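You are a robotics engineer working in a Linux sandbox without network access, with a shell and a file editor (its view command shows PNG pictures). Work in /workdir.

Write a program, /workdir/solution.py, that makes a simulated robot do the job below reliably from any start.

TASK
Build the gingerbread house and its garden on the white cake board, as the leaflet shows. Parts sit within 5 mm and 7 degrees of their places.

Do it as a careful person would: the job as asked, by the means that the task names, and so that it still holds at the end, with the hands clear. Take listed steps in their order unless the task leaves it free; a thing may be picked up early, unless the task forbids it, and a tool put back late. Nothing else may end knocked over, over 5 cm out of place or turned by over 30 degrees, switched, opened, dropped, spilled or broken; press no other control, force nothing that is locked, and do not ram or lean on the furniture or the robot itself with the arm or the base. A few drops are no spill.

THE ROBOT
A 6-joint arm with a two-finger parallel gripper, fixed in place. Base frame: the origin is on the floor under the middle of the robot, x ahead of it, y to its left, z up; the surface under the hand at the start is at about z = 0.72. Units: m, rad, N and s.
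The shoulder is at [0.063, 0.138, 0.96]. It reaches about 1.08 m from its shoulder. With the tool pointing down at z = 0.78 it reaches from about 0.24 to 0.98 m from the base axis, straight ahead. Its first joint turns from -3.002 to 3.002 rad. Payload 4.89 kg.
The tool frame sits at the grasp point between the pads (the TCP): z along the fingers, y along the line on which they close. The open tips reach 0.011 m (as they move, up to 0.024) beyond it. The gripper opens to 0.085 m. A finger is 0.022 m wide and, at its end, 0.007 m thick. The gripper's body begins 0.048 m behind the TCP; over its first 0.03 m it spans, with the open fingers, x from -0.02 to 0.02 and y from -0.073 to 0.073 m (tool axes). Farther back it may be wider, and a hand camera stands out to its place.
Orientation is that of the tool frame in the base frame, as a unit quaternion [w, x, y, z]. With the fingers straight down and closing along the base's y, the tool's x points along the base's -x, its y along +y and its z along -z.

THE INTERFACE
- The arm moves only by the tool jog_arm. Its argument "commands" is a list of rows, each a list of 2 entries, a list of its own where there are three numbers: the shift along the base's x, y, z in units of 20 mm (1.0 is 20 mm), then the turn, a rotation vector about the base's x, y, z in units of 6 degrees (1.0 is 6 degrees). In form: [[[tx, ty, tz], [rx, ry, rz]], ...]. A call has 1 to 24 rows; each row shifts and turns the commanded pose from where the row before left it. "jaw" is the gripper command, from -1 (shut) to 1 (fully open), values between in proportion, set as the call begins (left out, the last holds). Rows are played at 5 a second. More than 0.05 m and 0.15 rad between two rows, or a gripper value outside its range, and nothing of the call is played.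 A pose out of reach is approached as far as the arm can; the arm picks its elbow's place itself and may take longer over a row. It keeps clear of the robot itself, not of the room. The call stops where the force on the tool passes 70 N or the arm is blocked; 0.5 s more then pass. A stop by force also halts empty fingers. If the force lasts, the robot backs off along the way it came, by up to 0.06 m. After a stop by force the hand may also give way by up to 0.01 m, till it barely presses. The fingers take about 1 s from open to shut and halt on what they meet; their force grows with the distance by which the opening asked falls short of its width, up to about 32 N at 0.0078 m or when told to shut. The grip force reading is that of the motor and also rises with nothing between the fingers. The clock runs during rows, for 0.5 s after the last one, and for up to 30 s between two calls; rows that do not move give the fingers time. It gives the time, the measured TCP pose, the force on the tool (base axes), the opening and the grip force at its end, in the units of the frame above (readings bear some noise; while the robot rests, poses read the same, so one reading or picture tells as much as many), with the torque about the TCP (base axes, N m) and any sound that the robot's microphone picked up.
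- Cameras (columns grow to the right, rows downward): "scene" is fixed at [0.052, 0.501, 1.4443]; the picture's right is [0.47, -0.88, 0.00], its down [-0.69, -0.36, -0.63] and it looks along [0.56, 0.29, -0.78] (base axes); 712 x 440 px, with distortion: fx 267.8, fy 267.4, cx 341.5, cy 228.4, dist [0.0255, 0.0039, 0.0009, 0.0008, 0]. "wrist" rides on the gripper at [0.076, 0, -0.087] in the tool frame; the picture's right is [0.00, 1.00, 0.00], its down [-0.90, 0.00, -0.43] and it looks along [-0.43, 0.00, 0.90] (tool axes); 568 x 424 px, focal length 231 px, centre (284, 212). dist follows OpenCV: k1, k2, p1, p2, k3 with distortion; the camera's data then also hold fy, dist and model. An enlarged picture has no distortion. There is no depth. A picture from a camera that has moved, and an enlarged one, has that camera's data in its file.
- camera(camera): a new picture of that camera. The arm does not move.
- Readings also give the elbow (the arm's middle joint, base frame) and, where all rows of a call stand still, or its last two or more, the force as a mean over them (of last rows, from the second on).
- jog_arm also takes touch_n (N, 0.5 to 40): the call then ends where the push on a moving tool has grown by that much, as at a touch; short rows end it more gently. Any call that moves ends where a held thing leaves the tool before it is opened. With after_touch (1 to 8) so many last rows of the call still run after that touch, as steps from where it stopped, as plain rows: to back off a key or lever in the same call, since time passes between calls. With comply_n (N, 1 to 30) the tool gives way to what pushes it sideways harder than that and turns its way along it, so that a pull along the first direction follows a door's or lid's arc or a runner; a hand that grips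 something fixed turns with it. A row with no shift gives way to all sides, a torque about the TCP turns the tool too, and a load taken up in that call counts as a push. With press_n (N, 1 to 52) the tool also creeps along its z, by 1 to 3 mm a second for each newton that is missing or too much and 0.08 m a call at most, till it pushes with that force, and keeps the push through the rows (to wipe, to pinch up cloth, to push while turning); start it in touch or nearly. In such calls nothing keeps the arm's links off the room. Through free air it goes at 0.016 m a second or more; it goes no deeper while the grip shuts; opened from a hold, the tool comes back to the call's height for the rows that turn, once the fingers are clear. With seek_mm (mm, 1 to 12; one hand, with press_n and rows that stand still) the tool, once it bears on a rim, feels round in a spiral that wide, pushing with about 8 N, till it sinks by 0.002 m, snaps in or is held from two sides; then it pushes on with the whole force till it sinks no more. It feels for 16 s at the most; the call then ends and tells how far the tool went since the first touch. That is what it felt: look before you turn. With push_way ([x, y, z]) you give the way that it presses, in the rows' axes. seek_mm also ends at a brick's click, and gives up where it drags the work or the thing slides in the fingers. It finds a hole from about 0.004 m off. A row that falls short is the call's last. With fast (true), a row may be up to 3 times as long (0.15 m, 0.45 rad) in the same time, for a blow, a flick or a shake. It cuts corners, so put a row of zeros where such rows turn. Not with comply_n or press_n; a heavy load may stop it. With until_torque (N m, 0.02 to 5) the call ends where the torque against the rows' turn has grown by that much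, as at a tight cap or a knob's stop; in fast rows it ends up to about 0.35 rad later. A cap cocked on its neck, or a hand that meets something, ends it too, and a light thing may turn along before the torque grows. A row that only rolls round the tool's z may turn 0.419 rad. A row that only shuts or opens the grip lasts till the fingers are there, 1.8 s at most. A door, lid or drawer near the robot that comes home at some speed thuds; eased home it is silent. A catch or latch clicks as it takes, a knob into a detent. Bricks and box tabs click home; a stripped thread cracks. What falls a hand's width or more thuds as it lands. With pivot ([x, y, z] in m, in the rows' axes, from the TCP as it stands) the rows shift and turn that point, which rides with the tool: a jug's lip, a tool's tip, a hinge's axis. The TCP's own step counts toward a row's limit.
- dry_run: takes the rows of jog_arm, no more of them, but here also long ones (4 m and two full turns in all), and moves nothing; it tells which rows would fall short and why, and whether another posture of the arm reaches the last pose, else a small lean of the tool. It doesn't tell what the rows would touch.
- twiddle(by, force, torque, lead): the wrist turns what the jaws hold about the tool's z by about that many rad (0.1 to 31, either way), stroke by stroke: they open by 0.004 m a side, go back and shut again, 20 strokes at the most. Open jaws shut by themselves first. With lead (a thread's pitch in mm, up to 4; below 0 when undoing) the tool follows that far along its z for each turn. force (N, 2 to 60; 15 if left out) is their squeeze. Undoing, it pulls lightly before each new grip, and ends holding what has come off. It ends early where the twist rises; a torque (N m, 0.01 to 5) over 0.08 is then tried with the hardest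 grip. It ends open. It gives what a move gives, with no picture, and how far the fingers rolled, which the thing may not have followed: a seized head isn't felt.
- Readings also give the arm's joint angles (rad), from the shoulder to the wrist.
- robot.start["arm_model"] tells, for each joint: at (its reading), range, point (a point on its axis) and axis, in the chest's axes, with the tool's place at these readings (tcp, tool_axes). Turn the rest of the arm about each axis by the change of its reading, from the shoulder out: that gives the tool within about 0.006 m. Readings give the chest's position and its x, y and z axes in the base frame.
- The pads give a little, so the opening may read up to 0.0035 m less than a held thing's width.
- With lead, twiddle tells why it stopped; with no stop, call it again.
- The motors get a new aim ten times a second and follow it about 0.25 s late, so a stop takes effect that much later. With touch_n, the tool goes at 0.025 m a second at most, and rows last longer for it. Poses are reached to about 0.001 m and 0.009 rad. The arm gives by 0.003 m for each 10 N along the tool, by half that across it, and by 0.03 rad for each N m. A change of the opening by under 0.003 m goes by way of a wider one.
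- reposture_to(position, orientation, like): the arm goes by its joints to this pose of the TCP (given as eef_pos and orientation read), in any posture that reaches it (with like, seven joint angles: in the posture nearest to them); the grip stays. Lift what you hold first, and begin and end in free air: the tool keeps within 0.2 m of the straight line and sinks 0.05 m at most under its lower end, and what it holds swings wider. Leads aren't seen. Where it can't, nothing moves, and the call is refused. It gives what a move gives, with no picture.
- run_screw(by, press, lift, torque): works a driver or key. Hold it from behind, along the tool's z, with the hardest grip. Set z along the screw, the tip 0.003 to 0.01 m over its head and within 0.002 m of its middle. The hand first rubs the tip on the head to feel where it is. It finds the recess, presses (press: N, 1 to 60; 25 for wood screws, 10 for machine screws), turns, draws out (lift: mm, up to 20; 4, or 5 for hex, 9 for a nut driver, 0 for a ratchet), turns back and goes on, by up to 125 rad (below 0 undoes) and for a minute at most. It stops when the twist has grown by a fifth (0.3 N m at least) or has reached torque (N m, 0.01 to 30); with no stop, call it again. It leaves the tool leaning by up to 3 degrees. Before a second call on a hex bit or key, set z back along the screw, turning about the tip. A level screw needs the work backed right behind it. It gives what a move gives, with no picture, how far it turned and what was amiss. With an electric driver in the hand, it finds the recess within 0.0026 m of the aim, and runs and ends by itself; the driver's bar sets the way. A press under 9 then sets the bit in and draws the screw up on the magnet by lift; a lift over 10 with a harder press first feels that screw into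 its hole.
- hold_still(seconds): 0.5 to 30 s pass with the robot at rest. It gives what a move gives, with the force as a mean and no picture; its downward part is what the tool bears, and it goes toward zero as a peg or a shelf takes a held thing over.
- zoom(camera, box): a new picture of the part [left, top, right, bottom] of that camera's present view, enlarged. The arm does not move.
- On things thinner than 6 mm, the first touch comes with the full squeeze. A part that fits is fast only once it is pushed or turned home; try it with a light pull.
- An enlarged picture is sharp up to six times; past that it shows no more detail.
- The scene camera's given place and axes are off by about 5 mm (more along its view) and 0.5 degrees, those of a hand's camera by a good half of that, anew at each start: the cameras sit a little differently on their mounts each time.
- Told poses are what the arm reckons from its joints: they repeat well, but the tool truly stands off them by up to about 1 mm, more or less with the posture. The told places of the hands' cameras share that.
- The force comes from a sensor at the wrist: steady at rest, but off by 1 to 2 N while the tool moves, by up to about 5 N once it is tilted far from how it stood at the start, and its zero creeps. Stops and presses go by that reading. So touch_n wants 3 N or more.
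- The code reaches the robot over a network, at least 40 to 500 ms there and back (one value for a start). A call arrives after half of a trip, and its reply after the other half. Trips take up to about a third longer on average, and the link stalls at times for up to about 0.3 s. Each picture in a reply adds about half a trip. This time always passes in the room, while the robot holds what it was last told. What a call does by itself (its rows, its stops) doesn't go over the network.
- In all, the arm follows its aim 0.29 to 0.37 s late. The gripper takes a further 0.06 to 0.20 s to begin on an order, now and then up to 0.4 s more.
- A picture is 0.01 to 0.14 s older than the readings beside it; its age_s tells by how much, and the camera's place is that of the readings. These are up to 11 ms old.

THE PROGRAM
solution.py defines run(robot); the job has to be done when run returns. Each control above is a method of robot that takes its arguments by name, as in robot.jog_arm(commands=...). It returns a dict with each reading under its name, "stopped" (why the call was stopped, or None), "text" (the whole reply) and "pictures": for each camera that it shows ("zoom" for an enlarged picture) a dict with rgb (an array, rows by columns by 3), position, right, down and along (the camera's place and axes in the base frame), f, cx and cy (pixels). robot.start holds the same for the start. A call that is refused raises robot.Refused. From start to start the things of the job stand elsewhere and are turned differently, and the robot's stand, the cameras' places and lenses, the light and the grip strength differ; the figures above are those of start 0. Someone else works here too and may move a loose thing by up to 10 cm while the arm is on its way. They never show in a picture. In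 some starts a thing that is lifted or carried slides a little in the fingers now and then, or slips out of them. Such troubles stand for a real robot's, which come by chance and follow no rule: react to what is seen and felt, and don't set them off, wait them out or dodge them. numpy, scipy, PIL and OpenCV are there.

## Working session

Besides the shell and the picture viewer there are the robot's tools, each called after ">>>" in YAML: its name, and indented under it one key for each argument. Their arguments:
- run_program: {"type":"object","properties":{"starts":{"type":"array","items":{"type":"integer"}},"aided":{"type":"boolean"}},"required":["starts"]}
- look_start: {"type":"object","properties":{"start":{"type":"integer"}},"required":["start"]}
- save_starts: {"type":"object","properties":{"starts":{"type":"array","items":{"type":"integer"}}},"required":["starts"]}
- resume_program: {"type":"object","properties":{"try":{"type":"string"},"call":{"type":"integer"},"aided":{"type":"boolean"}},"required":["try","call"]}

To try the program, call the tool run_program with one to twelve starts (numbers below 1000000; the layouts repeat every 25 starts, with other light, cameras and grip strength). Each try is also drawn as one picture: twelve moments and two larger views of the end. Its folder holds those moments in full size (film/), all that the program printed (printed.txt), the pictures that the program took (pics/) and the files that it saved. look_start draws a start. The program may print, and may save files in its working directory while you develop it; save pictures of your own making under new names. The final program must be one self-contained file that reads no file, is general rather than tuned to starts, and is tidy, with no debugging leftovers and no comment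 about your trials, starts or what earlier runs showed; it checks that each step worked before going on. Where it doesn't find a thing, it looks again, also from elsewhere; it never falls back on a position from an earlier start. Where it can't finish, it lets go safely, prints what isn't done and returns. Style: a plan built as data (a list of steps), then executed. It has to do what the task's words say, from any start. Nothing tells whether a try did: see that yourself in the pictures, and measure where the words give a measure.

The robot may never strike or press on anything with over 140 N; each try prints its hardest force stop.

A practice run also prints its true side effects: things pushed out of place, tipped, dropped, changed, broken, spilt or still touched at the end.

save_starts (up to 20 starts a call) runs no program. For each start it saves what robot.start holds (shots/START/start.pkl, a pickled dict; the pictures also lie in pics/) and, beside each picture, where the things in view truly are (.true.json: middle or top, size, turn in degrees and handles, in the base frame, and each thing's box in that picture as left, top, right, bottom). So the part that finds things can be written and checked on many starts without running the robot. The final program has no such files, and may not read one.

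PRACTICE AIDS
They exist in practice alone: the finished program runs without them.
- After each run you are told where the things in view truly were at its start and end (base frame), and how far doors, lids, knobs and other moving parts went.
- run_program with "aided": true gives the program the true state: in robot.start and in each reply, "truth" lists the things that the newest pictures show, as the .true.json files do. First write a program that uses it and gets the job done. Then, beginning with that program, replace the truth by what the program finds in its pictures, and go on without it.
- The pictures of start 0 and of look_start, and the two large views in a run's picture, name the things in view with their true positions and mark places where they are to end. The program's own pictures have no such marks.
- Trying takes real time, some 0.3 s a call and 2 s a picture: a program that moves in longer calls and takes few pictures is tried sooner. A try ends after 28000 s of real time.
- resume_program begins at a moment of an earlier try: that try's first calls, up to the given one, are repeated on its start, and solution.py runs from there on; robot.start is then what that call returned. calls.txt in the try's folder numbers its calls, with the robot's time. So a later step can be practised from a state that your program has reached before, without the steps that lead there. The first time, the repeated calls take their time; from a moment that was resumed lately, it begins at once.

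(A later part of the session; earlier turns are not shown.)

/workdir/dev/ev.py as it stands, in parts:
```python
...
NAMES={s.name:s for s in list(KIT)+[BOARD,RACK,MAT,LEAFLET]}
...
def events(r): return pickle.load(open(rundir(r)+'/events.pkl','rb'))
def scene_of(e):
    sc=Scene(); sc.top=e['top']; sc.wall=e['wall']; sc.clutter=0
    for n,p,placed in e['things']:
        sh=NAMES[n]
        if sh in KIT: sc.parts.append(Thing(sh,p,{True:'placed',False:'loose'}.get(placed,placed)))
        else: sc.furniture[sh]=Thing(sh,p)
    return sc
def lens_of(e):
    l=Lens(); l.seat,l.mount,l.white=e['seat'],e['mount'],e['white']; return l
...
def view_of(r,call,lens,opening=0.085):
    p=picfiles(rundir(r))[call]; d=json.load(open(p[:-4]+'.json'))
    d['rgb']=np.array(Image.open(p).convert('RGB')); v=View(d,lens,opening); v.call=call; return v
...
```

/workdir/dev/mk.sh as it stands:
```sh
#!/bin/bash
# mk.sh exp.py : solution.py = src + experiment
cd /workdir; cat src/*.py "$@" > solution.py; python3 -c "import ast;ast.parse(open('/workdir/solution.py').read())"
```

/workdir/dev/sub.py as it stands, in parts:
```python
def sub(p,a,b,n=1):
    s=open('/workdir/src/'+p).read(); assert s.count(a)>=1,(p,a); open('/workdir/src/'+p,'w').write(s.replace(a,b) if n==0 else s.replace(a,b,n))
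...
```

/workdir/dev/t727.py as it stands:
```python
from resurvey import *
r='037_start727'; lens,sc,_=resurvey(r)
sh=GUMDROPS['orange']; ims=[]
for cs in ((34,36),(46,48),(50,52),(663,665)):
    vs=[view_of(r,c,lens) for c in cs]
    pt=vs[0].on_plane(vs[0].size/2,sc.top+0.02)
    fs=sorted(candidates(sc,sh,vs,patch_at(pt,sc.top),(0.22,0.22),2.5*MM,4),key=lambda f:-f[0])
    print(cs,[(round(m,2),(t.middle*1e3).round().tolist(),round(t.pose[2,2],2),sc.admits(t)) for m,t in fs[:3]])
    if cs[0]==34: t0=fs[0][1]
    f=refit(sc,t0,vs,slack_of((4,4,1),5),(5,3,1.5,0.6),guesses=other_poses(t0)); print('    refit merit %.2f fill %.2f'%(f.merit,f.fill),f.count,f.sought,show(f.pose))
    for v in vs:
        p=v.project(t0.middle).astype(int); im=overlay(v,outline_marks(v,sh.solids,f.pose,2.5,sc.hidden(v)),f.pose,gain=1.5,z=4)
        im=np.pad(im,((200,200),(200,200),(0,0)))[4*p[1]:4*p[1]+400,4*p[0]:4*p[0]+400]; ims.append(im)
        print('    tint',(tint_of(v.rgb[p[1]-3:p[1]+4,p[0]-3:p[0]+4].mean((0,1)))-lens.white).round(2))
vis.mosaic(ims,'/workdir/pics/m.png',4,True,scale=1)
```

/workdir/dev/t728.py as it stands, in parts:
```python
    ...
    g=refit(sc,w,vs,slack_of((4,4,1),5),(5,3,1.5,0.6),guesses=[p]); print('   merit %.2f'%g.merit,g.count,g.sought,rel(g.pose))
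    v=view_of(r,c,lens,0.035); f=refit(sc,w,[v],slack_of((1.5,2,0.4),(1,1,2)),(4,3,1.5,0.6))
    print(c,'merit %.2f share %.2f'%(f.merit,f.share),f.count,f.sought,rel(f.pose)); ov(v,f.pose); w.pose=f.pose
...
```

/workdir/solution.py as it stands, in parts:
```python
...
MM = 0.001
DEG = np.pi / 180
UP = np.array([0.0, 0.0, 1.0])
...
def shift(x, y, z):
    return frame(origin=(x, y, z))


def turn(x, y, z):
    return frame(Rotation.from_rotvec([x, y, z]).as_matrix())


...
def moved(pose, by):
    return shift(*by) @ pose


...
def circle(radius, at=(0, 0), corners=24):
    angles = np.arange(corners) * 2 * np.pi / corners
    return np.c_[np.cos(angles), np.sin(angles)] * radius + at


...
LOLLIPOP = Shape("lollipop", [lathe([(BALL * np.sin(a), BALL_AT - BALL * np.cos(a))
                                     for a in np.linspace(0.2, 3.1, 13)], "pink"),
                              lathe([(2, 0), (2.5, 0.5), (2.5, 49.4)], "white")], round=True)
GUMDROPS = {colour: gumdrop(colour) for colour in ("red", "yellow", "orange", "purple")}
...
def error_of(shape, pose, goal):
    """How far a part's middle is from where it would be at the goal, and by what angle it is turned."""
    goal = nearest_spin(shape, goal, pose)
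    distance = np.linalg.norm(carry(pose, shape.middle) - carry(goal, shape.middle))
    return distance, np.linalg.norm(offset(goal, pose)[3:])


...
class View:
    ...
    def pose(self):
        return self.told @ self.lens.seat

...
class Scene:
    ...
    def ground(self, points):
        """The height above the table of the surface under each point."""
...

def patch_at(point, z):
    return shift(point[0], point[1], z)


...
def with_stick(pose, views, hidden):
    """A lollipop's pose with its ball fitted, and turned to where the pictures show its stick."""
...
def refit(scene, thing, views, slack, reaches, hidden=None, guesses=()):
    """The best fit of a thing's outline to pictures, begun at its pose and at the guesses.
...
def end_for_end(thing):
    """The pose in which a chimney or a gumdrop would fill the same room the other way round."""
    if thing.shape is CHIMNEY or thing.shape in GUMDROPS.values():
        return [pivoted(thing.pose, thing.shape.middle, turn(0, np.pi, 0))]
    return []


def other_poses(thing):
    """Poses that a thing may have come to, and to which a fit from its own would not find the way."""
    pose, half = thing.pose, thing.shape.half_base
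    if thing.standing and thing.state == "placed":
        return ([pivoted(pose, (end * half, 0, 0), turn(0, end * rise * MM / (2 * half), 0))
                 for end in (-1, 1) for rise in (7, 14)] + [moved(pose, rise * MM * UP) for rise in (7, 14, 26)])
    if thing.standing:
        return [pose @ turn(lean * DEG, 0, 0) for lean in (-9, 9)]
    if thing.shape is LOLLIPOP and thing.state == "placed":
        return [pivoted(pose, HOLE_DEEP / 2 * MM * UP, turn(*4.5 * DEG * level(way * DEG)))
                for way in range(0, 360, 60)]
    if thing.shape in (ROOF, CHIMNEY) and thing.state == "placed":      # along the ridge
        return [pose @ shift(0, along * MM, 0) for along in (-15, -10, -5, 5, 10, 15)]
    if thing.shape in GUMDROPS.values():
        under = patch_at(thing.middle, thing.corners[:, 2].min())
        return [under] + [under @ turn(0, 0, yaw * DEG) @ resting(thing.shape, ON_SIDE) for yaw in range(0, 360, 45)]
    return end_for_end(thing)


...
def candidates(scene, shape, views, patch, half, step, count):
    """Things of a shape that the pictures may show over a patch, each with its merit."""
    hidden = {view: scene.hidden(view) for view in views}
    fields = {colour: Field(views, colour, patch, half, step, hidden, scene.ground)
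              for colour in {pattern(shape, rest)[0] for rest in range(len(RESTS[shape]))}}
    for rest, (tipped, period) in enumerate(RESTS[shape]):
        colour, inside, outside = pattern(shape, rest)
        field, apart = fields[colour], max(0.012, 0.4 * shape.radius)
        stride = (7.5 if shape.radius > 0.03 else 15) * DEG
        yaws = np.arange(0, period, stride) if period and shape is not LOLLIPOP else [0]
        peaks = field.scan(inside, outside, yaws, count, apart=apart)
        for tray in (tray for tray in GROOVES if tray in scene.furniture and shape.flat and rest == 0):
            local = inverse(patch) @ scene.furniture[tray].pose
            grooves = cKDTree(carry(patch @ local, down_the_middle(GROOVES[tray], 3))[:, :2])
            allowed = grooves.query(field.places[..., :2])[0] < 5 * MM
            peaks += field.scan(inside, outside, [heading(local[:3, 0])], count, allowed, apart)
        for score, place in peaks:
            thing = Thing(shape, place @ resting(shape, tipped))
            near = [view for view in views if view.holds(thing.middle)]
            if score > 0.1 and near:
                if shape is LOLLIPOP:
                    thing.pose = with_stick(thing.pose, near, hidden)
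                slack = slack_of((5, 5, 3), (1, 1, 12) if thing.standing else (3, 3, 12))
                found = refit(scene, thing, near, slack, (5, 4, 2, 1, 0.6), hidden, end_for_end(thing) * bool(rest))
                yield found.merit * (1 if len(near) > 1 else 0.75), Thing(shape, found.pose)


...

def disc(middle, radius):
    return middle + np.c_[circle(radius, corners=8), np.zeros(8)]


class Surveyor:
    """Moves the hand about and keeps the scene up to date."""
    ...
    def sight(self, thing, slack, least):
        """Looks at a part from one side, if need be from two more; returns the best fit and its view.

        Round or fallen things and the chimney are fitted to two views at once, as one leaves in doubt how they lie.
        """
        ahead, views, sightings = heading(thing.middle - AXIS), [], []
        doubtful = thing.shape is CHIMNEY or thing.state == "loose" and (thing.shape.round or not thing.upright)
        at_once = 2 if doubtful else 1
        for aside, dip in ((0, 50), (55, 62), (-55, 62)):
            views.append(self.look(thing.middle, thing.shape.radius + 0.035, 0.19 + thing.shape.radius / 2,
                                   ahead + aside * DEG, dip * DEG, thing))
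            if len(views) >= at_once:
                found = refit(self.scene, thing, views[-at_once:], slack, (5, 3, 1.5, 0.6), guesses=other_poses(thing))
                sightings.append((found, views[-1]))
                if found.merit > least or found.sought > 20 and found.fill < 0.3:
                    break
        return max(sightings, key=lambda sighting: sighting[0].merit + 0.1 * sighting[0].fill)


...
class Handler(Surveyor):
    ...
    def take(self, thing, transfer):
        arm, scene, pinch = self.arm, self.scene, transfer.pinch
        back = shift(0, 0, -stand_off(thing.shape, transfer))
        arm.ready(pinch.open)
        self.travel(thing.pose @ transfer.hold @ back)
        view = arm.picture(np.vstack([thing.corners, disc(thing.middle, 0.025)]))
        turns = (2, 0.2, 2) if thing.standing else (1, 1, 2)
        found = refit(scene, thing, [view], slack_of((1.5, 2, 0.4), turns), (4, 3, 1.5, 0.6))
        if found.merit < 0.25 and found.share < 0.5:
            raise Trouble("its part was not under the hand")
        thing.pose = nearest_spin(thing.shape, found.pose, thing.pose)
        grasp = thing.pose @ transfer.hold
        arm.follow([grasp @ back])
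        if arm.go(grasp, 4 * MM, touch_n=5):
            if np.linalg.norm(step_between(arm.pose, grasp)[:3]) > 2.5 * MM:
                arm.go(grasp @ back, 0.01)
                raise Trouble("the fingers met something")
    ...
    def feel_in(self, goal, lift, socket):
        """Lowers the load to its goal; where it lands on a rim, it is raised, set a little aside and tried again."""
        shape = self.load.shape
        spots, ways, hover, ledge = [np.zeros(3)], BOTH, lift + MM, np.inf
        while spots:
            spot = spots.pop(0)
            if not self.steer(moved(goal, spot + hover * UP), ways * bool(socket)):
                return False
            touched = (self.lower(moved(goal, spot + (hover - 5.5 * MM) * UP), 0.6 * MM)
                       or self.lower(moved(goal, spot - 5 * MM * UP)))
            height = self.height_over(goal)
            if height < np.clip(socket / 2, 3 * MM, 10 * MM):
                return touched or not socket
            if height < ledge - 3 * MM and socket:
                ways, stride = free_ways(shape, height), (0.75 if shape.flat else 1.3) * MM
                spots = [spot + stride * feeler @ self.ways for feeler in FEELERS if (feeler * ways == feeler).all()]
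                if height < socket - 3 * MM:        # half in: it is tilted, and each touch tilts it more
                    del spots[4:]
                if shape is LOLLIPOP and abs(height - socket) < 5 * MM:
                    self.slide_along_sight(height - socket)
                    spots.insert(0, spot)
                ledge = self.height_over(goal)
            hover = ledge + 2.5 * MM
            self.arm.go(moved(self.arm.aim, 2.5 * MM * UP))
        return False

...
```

View /workdir/pics/m.png

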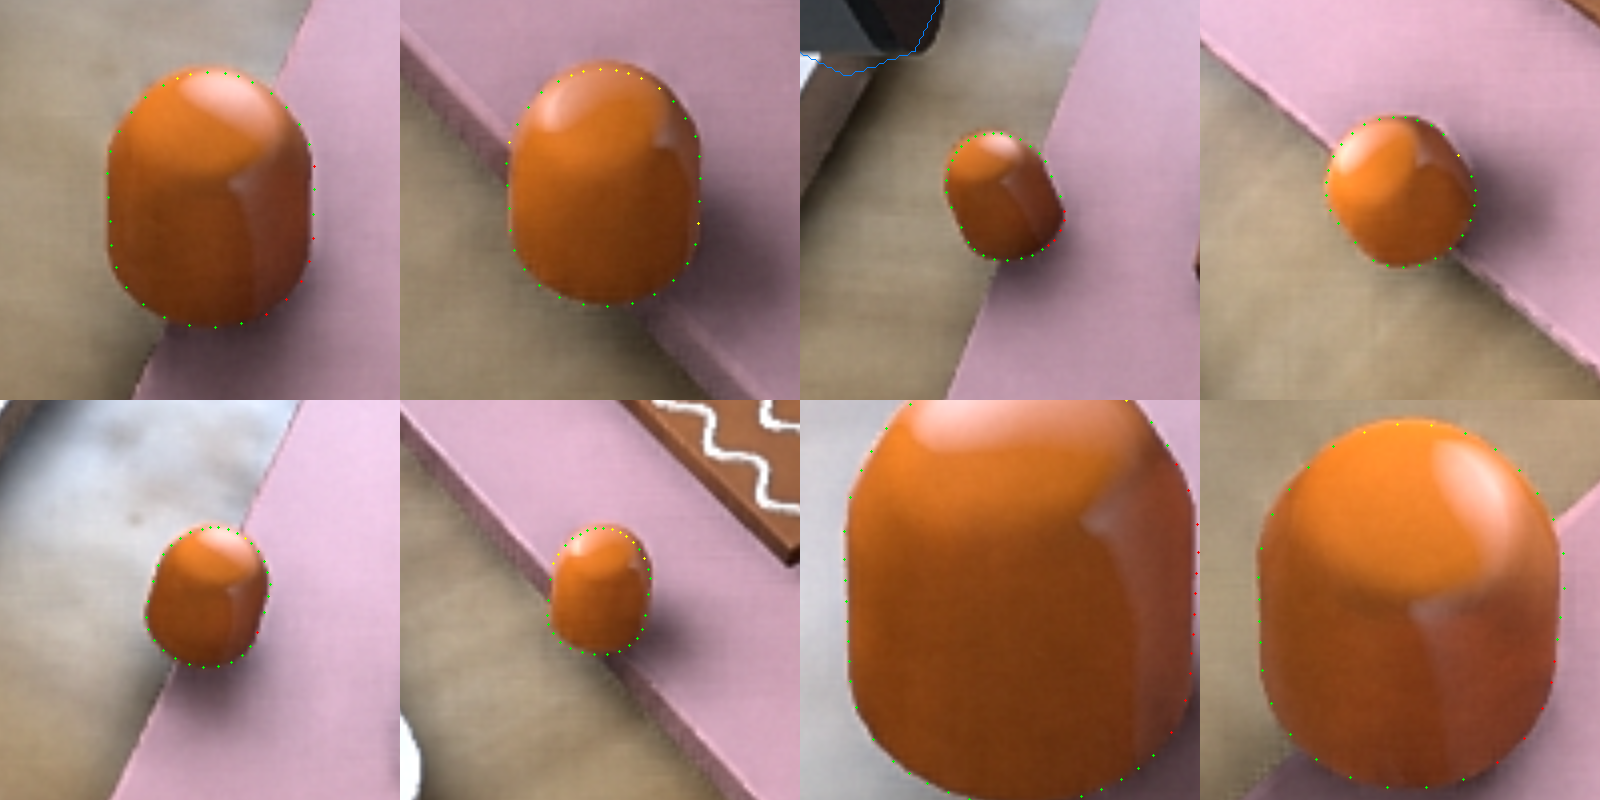

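```bash
cd /workdir/dev && export PYTHONPATH=.:$PYTHONPATH; cat sub.py; grep -n "other_poses\|def circle" ../src/*.py *.py | grep -v _built; python3 - <<'E'
from sub import *
sub('f_find','''def other_poses(thing):
    """Poses that a thing may have come to, and to which a fit from its own would not find the way."""
''','''def abreast(thing):
    """A standing biscuit's pose a thickness to either side, as a fit may take one edge of its top for the other."""
    return [thing.pose @ shift(0, side * 5 * MM, 0) for side in (-1, 1) if thing.standing]


def other_poses(thing, views):
    """Poses that a thing may have come to, and to which a fit from its own would not find the way."""
''')
sub('f_find','''        return [pose @ turn(lean * DEG, 0, 0) for lean in (-9, 9)]
''','''        return [pose @ turn(lean * DEG, 0, 0) for lean in (-9, 9)] + abreast(thing)
''')
sub('f_find','''                for way in range(0, 360, 60)]
''','''                for way in range(0, 360, 60)]
    if thing.shape is LOLLIPOP:
        return [with_stick(pose, views, {view: view.hand for view in views})]
''')
sub('f_find','''                found = refit(scene, thing, near, slack, (5, 4, 2, 1, 0.6), hidden, end_for_end(thing) * bool(rest))
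''','''                guesses = end_for_end(thing) * bool(rest) + over_the_edge(scene, thing)
                found = refit(scene, thing, near, slack, (5, 4, 2, 1, 0.6), hidden, guesses)
''')
sub('f_find','''def abreast(thing):''','''def over_the_edge(scene, thing):
    """The poses of a gumdrop at the edge of a board, if it rests on the other side of that edge."""
    rises = set(scene.ground(disc(thing.middle, 0.012)) - scene.ground(thing.middle)) - {0}
    return [moved(thing.pose, rise * UP) for rise in sorted(rises) if thing.shape in GUMDROPS.values()]


def abreast(thing):''')
sub('g_look','''def disc(middle, radius):
    return middle + np.c_[circle(radius, corners=8), np.zeros(8)]


''','')
sub('f_find','''def patch_at(point, z):''','''def disc(middle, radius):
    return middle + np.c_[circle(radius, corners=8), np.zeros(8)]


def patch_at(point, z):''')
sub('g_look','''                found = refit(self.scene, thing, views[-at_once:], slack, (5, 3, 1.5, 0.6), guesses=other_poses(thing))
''','''                latest = views[-at_once:]
                found = refit(self.scene, thing, latest, slack, (5, 3, 1.5, 0.6), guesses=other_poses(thing, latest))
''')
sub('i_hand','''(4, 3, 1.5, 0.6))
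        if found.merit < 0.25''','''(4, 3, 1.5, 0.6), guesses=abreast(thing))
        if found.merit < 0.25''')
sub('i_hand','''        while spots:
            spot = spots.pop(0)
''','''        touches_left = 7 if shape is LOLLIPOP else 40       # each touch may turn a ball in the fingers
        while spots and touches_left:
            spot, touches_left = spots.pop(0), touches_left - 1
''')
E
cd ..; dev/mk.sh; awk 'length>120' solution.py; diff old/solution_037_pure.py solution.py | head -80
```

```text
def sub(p,a,b,n=1):
    s=open('/workdir/src/'+p).read(); assert s.count(a)>=1,(p,a); open('/workdir/src/'+p,'w').write(s.replace(a,b) if n==0 else s.replace(a,b,n))
def between(p,a,b,new):
    s=open('/workdir/src/'+p).read(); i=s.index(a); j=s.index(b,i) if b else len(s); open('/workdir/src/'+p,'w').write(s[:i]+new+s[j:])
../src/a_geometry.py:194:def circle(radius, at=(0, 0), corners=24):
../src/f_find.py:269:def other_poses(thing):
../src/g_look.py:175:                found = refit(self.scene, thing, views[-at_once:], slack, (5, 3, 1.5, 0.6), guesses=other_poses(thing))
t26.py:11:            f=refit(sc,th,[v],slack_of((1, 0.8, 1), (0.7, 1.5, 0.7)),e['reaches'],guesses=other_poses(th))
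t52.py:13:        t0=time.time(); f=refit(sc,th,[v],e['slack'],e['reaches'],guesses=other_poses(th) if e['reaches'][0]==5 else ())
t727.py:10:    f=refit(sc,t0,vs,slack_of((4,4,1),5),(5,3,1.5,0.6),guesses=other_poses(t0)); print('    refit merit %.2f fill %.2f'%(f.merit,f.fill),f.count,f.sought,show(f.pose))
t728.py:10:    vs=[view_of(r,a,lens),view_of(r,b,lens)]; f=refit(sc,w,vs,slack_of((4,4,1),5),(5,3,1.5,0.6),guesses=other_poses(w))
t735.py:10:    v=view_of(r,a,lens); f=refit(sc,w,[v],slack_of((4,4,1),(0.7,0.7,5)),(5,3,1.5,0.6),guesses=other_poses(w))Traceback (most recent call last):
  File "<stdin>", line 2, in <module>
  File "/workdir/dev/sub.py", line 2, in sub
    s=open('/workdir/src/'+p).read(); assert s.count(a)>=1,(p,a); open('/workdir/src/'+p,'w').write(s.replace(a,b) if n==0 else s.replace(a,b,n))
      ~~~~^^^^^^^^^^^^^^^^^^^
FileNotFoundError: [Errno 2] No such file or directory: '/workdir/src/f_find'
```

```bash
cd /workdir/dev && export PYTHONPATH=.:$PYTHONPATH; python3 - <<'E'
from sub import *
sub('f_find.py','''def other_poses(thing):
    """Poses that a thing may have come to, and to which a fit from its own would not find the way."""
''','''def over_the_edge(scene, thing):
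    """The poses of a gumdrop at the edge of a board, if it rests on the other side of that edge."""
    rises = set(scene.ground(disc(thing.middle, 0.012)) - scene.ground(thing.middle)) - {0}
    return [moved(thing.pose, rise * UP) for rise in sorted(rises) if thing.shape in GUMDROPS.values()]


def abreast(thing):
    """A standing biscuit's pose a thickness to either side, as a fit may take one edge of its top for the other."""
    return [thing.pose @ shift(0, side * 5 * MM, 0) for side in (-1, 1) if thing.standing]


def other_poses(thing, views):
    """Poses that a thing may have come to, and to which a fit from its own would not find the way."""
''')
sub('f_find.py','''        return [pose @ turn(lean * DEG, 0, 0) for lean in (-9, 9)]
''','''        return [pose @ turn(lean * DEG, 0, 0) for lean in (-9, 9)] + abreast(thing)
''')
sub('f_find.py','''                for way in range(0, 360, 60)]
''','''                for way in range(0, 360, 60)]
    if thing.shape is LOLLIPOP:
        return [with_stick(pose, views, {view: view.hand for view in views})]
''')
sub('f_find.py','''                found = refit(scene, thing, near, slack, (5, 4, 2, 1, 0.6), hidden, end_for_end(thing) * bool(rest))
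''','''                guesses = end_for_end(thing) * bool(rest) + over_the_edge(scene, thing)
                found = refit(scene, thing, near, slack, (5, 4, 2, 1, 0.6), hidden, guesses)
''')
sub('g_look.py','''def disc(middle, radius):
    return middle + np.c_[circle(radius, corners=8), np.zeros(8)]


''','')
sub('f_find.py','''def patch_at(point, z):''','''def disc(middle, radius):
    return middle + np.c_[circle(radius, corners=8), np.zeros(8)]


def patch_at(point, z):''')
sub('g_look.py','''                found = refit(self.scene, thing, views[-at_once:], slack, (5, 3, 1.5, 0.6), guesses=other_poses(thing))
''','''                latest = views[-at_once:]
                found = refit(self.scene, thing, latest, slack, (5, 3, 1.5, 0.6), guesses=other_poses(thing, latest))
''')
sub('i_hand.py','''(4, 3, 1.5, 0.6))
        if found.merit < 0.25''','''(4, 3, 1.5, 0.6), guesses=abreast(thing))
        if found.merit < 0.25''')
sub('i_hand.py','''        while spots:
            spot = spots.pop(0)
''','''        touches_left = 7 if shape is LOLLIPOP else 40       # each touch may turn a ball in the fingers
        while spots and touches_left:
            spot, touches_left = spots.pop(0), touches_left - 1
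''')
E
cd ..; dev/mk.sh; awk 'length>120' solution.py; cd dev
sed -i 's/other_poses(w)/other_poses(w,[v])/; s/(4,3,1.5,0.6))$/(4,3,1.5,0.6),guesses=abreast(w))/' t735.py; sed -i 's/other_poses(w)/other_poses(w,vs)/; s/,guesses=abreast(w)//' t728.py; sed -i 's/other_poses(t0)/other_poses(t0,vs)/' t727.py
python3 t735.py | grep -v dy; python3 t728.py; python3 t727.py | grep -v tint
cat > reg.py <<'E'
"""old against new fits of loose standing biscuits and lollipops on logged pictures"""
from ev import *
import collections
S=collections.defaultdict(list)
for r in sorted(glob.glob('/workdir/runs/03[124]_start*'))[int(sys.argv[1])::2]:
    if not os.path.exists(r+'/events.pkl'): continue
    for e in events(r):
        if e['kind']!='refit': continue
        sh=NAMES[e['name']]; sc=scene_of(e); th=next((t for t in sc.parts if np.allclose(t.pose,e['prior'])),None)
        if th is None or th.state!='loose' or not (th.standing or sh is LOLLIPOP): continue
        vs=[view_of(r,c,lens_of(e),o) for c,o in e['views']]; side=e['reaches'][0]==5
        if not side and sh is LOLLIPOP: continue
        og=[th.pose@turn(l*DEG,0,0) for l in (-9,9)] if side and th.standing else ()
        a=refit(sc,th,vs,e['slack'],e['reaches'],guesses=og); b=refit(sc,th,vs,e['slack'],e['reaches'],guesses=other_poses(th,vs) if side else abreast(th))
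        d,an=error_of(sh,a.pose,b.pose); S[sh.name,side].append(d)
        if d>1*MM or an>1.5*DEG: print(os.path.basename(r),vs[0].call,sh.name,'side' if side else 'close','%.1f mm %.1f deg merit %.2f -> %.2f'%(d*1e3,an/DEG,a.merit,b.merit),'from prior %.1f -> %.1f'%(error_of(sh,a.pose,th.pose)[0]*1e3,error_of(sh,b.pose,th.pose)[0]*1e3),flush=True)
print({k:len(v) for k,v in S.items()})
E
(timeout 500 python3 reg.py 0 > /tmp/r0.txt 2>&1 & timeout 500 python3 reg.py 1 > /tmp/r1.txt 2>&1; wait); cat /tmp/r0.txt /tmp/r1.txt
```

```text
survey (array([ 2.4, -4.6, -0.5]), array([0., 0., 0.]))
192 merit 0.83 77 88 (array([ 0.7,  1.9, -0.7]), array([-0. , -0. ,  1.6]))
  squared (array([ 0.7,  1.9, -0.7]), array([-0. , -0. ,  1.6]))
196 merit 0.79 share 0.81 126 155 (array([ 0.6,  0.4, -0.7]), array([ 0.1, -0. , -0. ]))
202 merit 0.86 79 87 (array([ 0.5,  1.3, -0.6]), array([ 0. , -0. ,  0.3]))
  squared (array([ 0.5,  1.3, -0.6]), array([ 0. , -0. ,  0.3]))
206 merit 0.76 share 0.78 121 155 (array([ 0.7,  0.4, -0.6]), array([ 0.1, -0. , -0. ]))
222 merit 0.88 80 87 (array([ 0.2,  1.3, -0.7]), array([ 0.1, -0.1,  0.3]))
  squared (array([ 0.2,  1.3, -0.7]), array([ 0.1, -0.1,  0.3]))
226 merit 0.75 share 0.79 83 105 (array([ 0.7,  0.4, -0.6]), array([ 0.1, -0. ,  0.1]))
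survey (array([746.1, 219.1, 740.4]), 126.4, np.float64(-31.8))
234 merit 0.84 187 217 (array([746.6, 218.6, 740.2]), 135.9, np.float64(-8.9))
   with_stick (array([746.3, 218.1, 740.3]), 135.0, np.float64(-8.0))
   merit 0.84 187 217 (array([746.6, 218.6, 740.2]), 135.9, np.float64(-8.9))
240 merit 0.88 share 0.91 131 144 (array([746.7, 218.8, 740.2]), 136.3, np.float64(-8.9))
261 merit 0.83 198 231 (array([747.6, 218.5, 739.6]), 145.2, np.float64(-8.7))
   with_stick (array([747.4, 218.1, 739.7]), 144.0, np.float64(-8.0))
   merit 0.86 201 230 (array([747.6, 218.5, 739.6]), 145.2, np.float64(-8.7))
269 merit 0.88 share 0.91 131 144 (array([747.3, 218.3, 739.7]), 145.5, np.float64(-8.7))
(34, 36) [(np.float64(0.36), [465.0, 286.0, 732.0], np.float64(0.0), True), (np.float64(0.21), [460.0, 285.0, 739.0], np.float64(1.0), True), (np.float64(0.03), [398.0, 217.0, 739.0], np.float64(1.0), False)]
    refit merit 0.36 fill 0.87 37 80 ([459.07, 285.34, 732.27], [-170.66, 89.7, -171.41])
(46, 48) [(np.float64(0.7), [465.0, 285.0, 738.0], np.float64(1.0), True), (np.float64(0.49), [464.0, 283.0, 739.0], np.float64(0.0), True), (np.float64(0.0), [530.0, 104.0, 729.0], np.float64(0.0), False)]
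    refit merit 0.41 fill 0.77 36 61 ([466.64, 285.99, 723.3], [-0.46, 0.81, -0.07])
(50, 52) [(np.float64(0.87), [465.0, 284.0, 739.0], np.float64(1.0), True), (np.float64(0.36), [464.0, 283.0, 738.0], np.float64(-0.0), True), (np.float64(0.0), [451.0, 146.0, 729.0], np.float64(0.0), False)]
    refit merit 0.58 fill 0.92 48 70 ([476.35, 284.61, 732.1], [1.54, 89.66, -178.36])
(663, 665) [(np.float64(0.62), [464.0, 284.0, 739.0], np.float64(1.0), True), (np.float64(0.33), [465.0, 289.0, 730.0], np.float64(0.0), True), (np.float64(0.0), [497.0, 248.0, 739.0], np.float64(0.0), False)]
    refit merit 0.42 fill 0.91 42 83 ([464.14, 287.63, 723.33], [0.03, 1.73, 0.05])
031_start628 228 lollipop side 3.1 mm 7.3 deg merit 0.54 -> 0.80 from prior 1.1 -> 2.6
031_start628 230 lollipop side 9.1 mm 15.6 deg merit 0.77 -> 0.87 from prior 1.5 -> 10.3
031_start631 268 lollipop side 4.3 mm 9.5 deg merit 0.72 -> 0.84 from prior 1.5 -> 5.7
031_start635 245 lollipop side 3.6 mm 17.9 deg merit 0.85 -> 0.87 from prior 2.1 -> 2.6
031_start644 225 lollipop side 2.3 mm 4.4 deg merit 0.73 -> 0.77 from prior 2.8 -> 0.6
031_start644 264 lollipop side 2.7 mm 0.8 deg merit 0.73 -> 0.77 from prior 1.3 -> 3.8
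032_start654 213 lollipop side 9.8 mm 22.1 deg merit 0.54 -> 0.86 from prior 0.9 -> 9.7
032_start654 215 lollipop side 7.0 mm 16.8 deg merit 0.60 -> 0.83 from prior 2.4 -> 9.2
032_start663 255 lollipop side 1.4 mm 1.1 deg merit 0.87 -> 0.90 from prior 1.7 -> 1.4
034_start678 220 lollipop side 5.1 mm 11.2 deg merit 0.66 -> 0.86 from prior 2.7 -> 7.5
034_start696 393 lollipop side 3.6 mm 7.5 deg merit 0.78 -> 0.82 from prior 2.2 -> 5.1
034_start696 395 lollipop side 4.3 mm 10.1 deg merit 0.57 -> 0.76 from prior 3.3 -> 7.4
{('gable', True): 38, ('gable', False): 35, ('wall', True): 39, ('wall', False): 36, ('lollipop', True): 55, ('tree foot', True): 37, ('tree foot', False): 34, ('tree tip', True): 34, ('tree tip', False): 34, ('fence', True): 35, ('fence', False): 35}
031_start630 204 lollipop side 3.3 mm 1.1 deg merit 0.83 -> 0.91 from prior 0.9 -> 3.6
031_start630 222 lollipop side 6.1 mm 14.9 deg merit 0.87 -> 0.90 from prior 0.5 -> 6.1
031_start630 327 lollipop side 1.2 mm 0.7 deg merit 0.23 -> 0.27 from prior 0.8 -> 1.0
031_start630 329 lollipop side 13.3 mm 28.3 deg merit 0.19 -> 0.27 from prior 1.7 -> 12.9
031_start630 331 lollipop side 6.8 mm 13.5 deg merit 0.08 -> 0.36 from prior 2.4 -> 8.4
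031_start632 233 lollipop side 3.4 mm 6.5 deg merit 0.55 -> 0.78 from prior 1.9 -> 4.7
031_start636 286 lollipop side 2.1 mm 2.6 deg merit 0.81 -> 0.88 from prior 1.8 -> 2.8
032_start668 266 lollipop side 7.5 mm 16.0 deg merit 0.67 -> 0.82 from prior 2.6 -> 10.0
032_start668 664 fence close 0.6 mm 1.8 deg merit 0.92 -> 0.96 from prior 1.1 -> 0.7
032_start671 213 lollipop side 4.4 mm 12.4 deg merit 0.56 -> 0.86 from prior 1.4 -> 5.6
032_start671 215 lollipop side 7.2 mm 20.1 deg merit 0.48 -> 0.83 from prior 1.3 -> 8.4
034_start693 376 lollipop side 7.7 mm 16.0 deg merit 0.58 -> 0.81 from prior 3.0 -> 10.5
{('gable', True): 34, ('gable', False): 34, ('wall', True): 39, ('wall', False): 36, ('lollipop', True): 61, ('tree foot', True): 34, ('tree foot', False): 34, ('tree tip', True): 34, ('tree tip', False): 34, ('fence', True): 34, ('fence', False): 34}
```

```bash
cd /workdir && dev/mk.sh && python3 -c "import solution" && python3 -m pyflakes solution.py 2>/dev/null; ls runs | grep -E "start(748|749|754|756|757|759|761|762|763|764|766|767)$"
```

```text
(no output)
```

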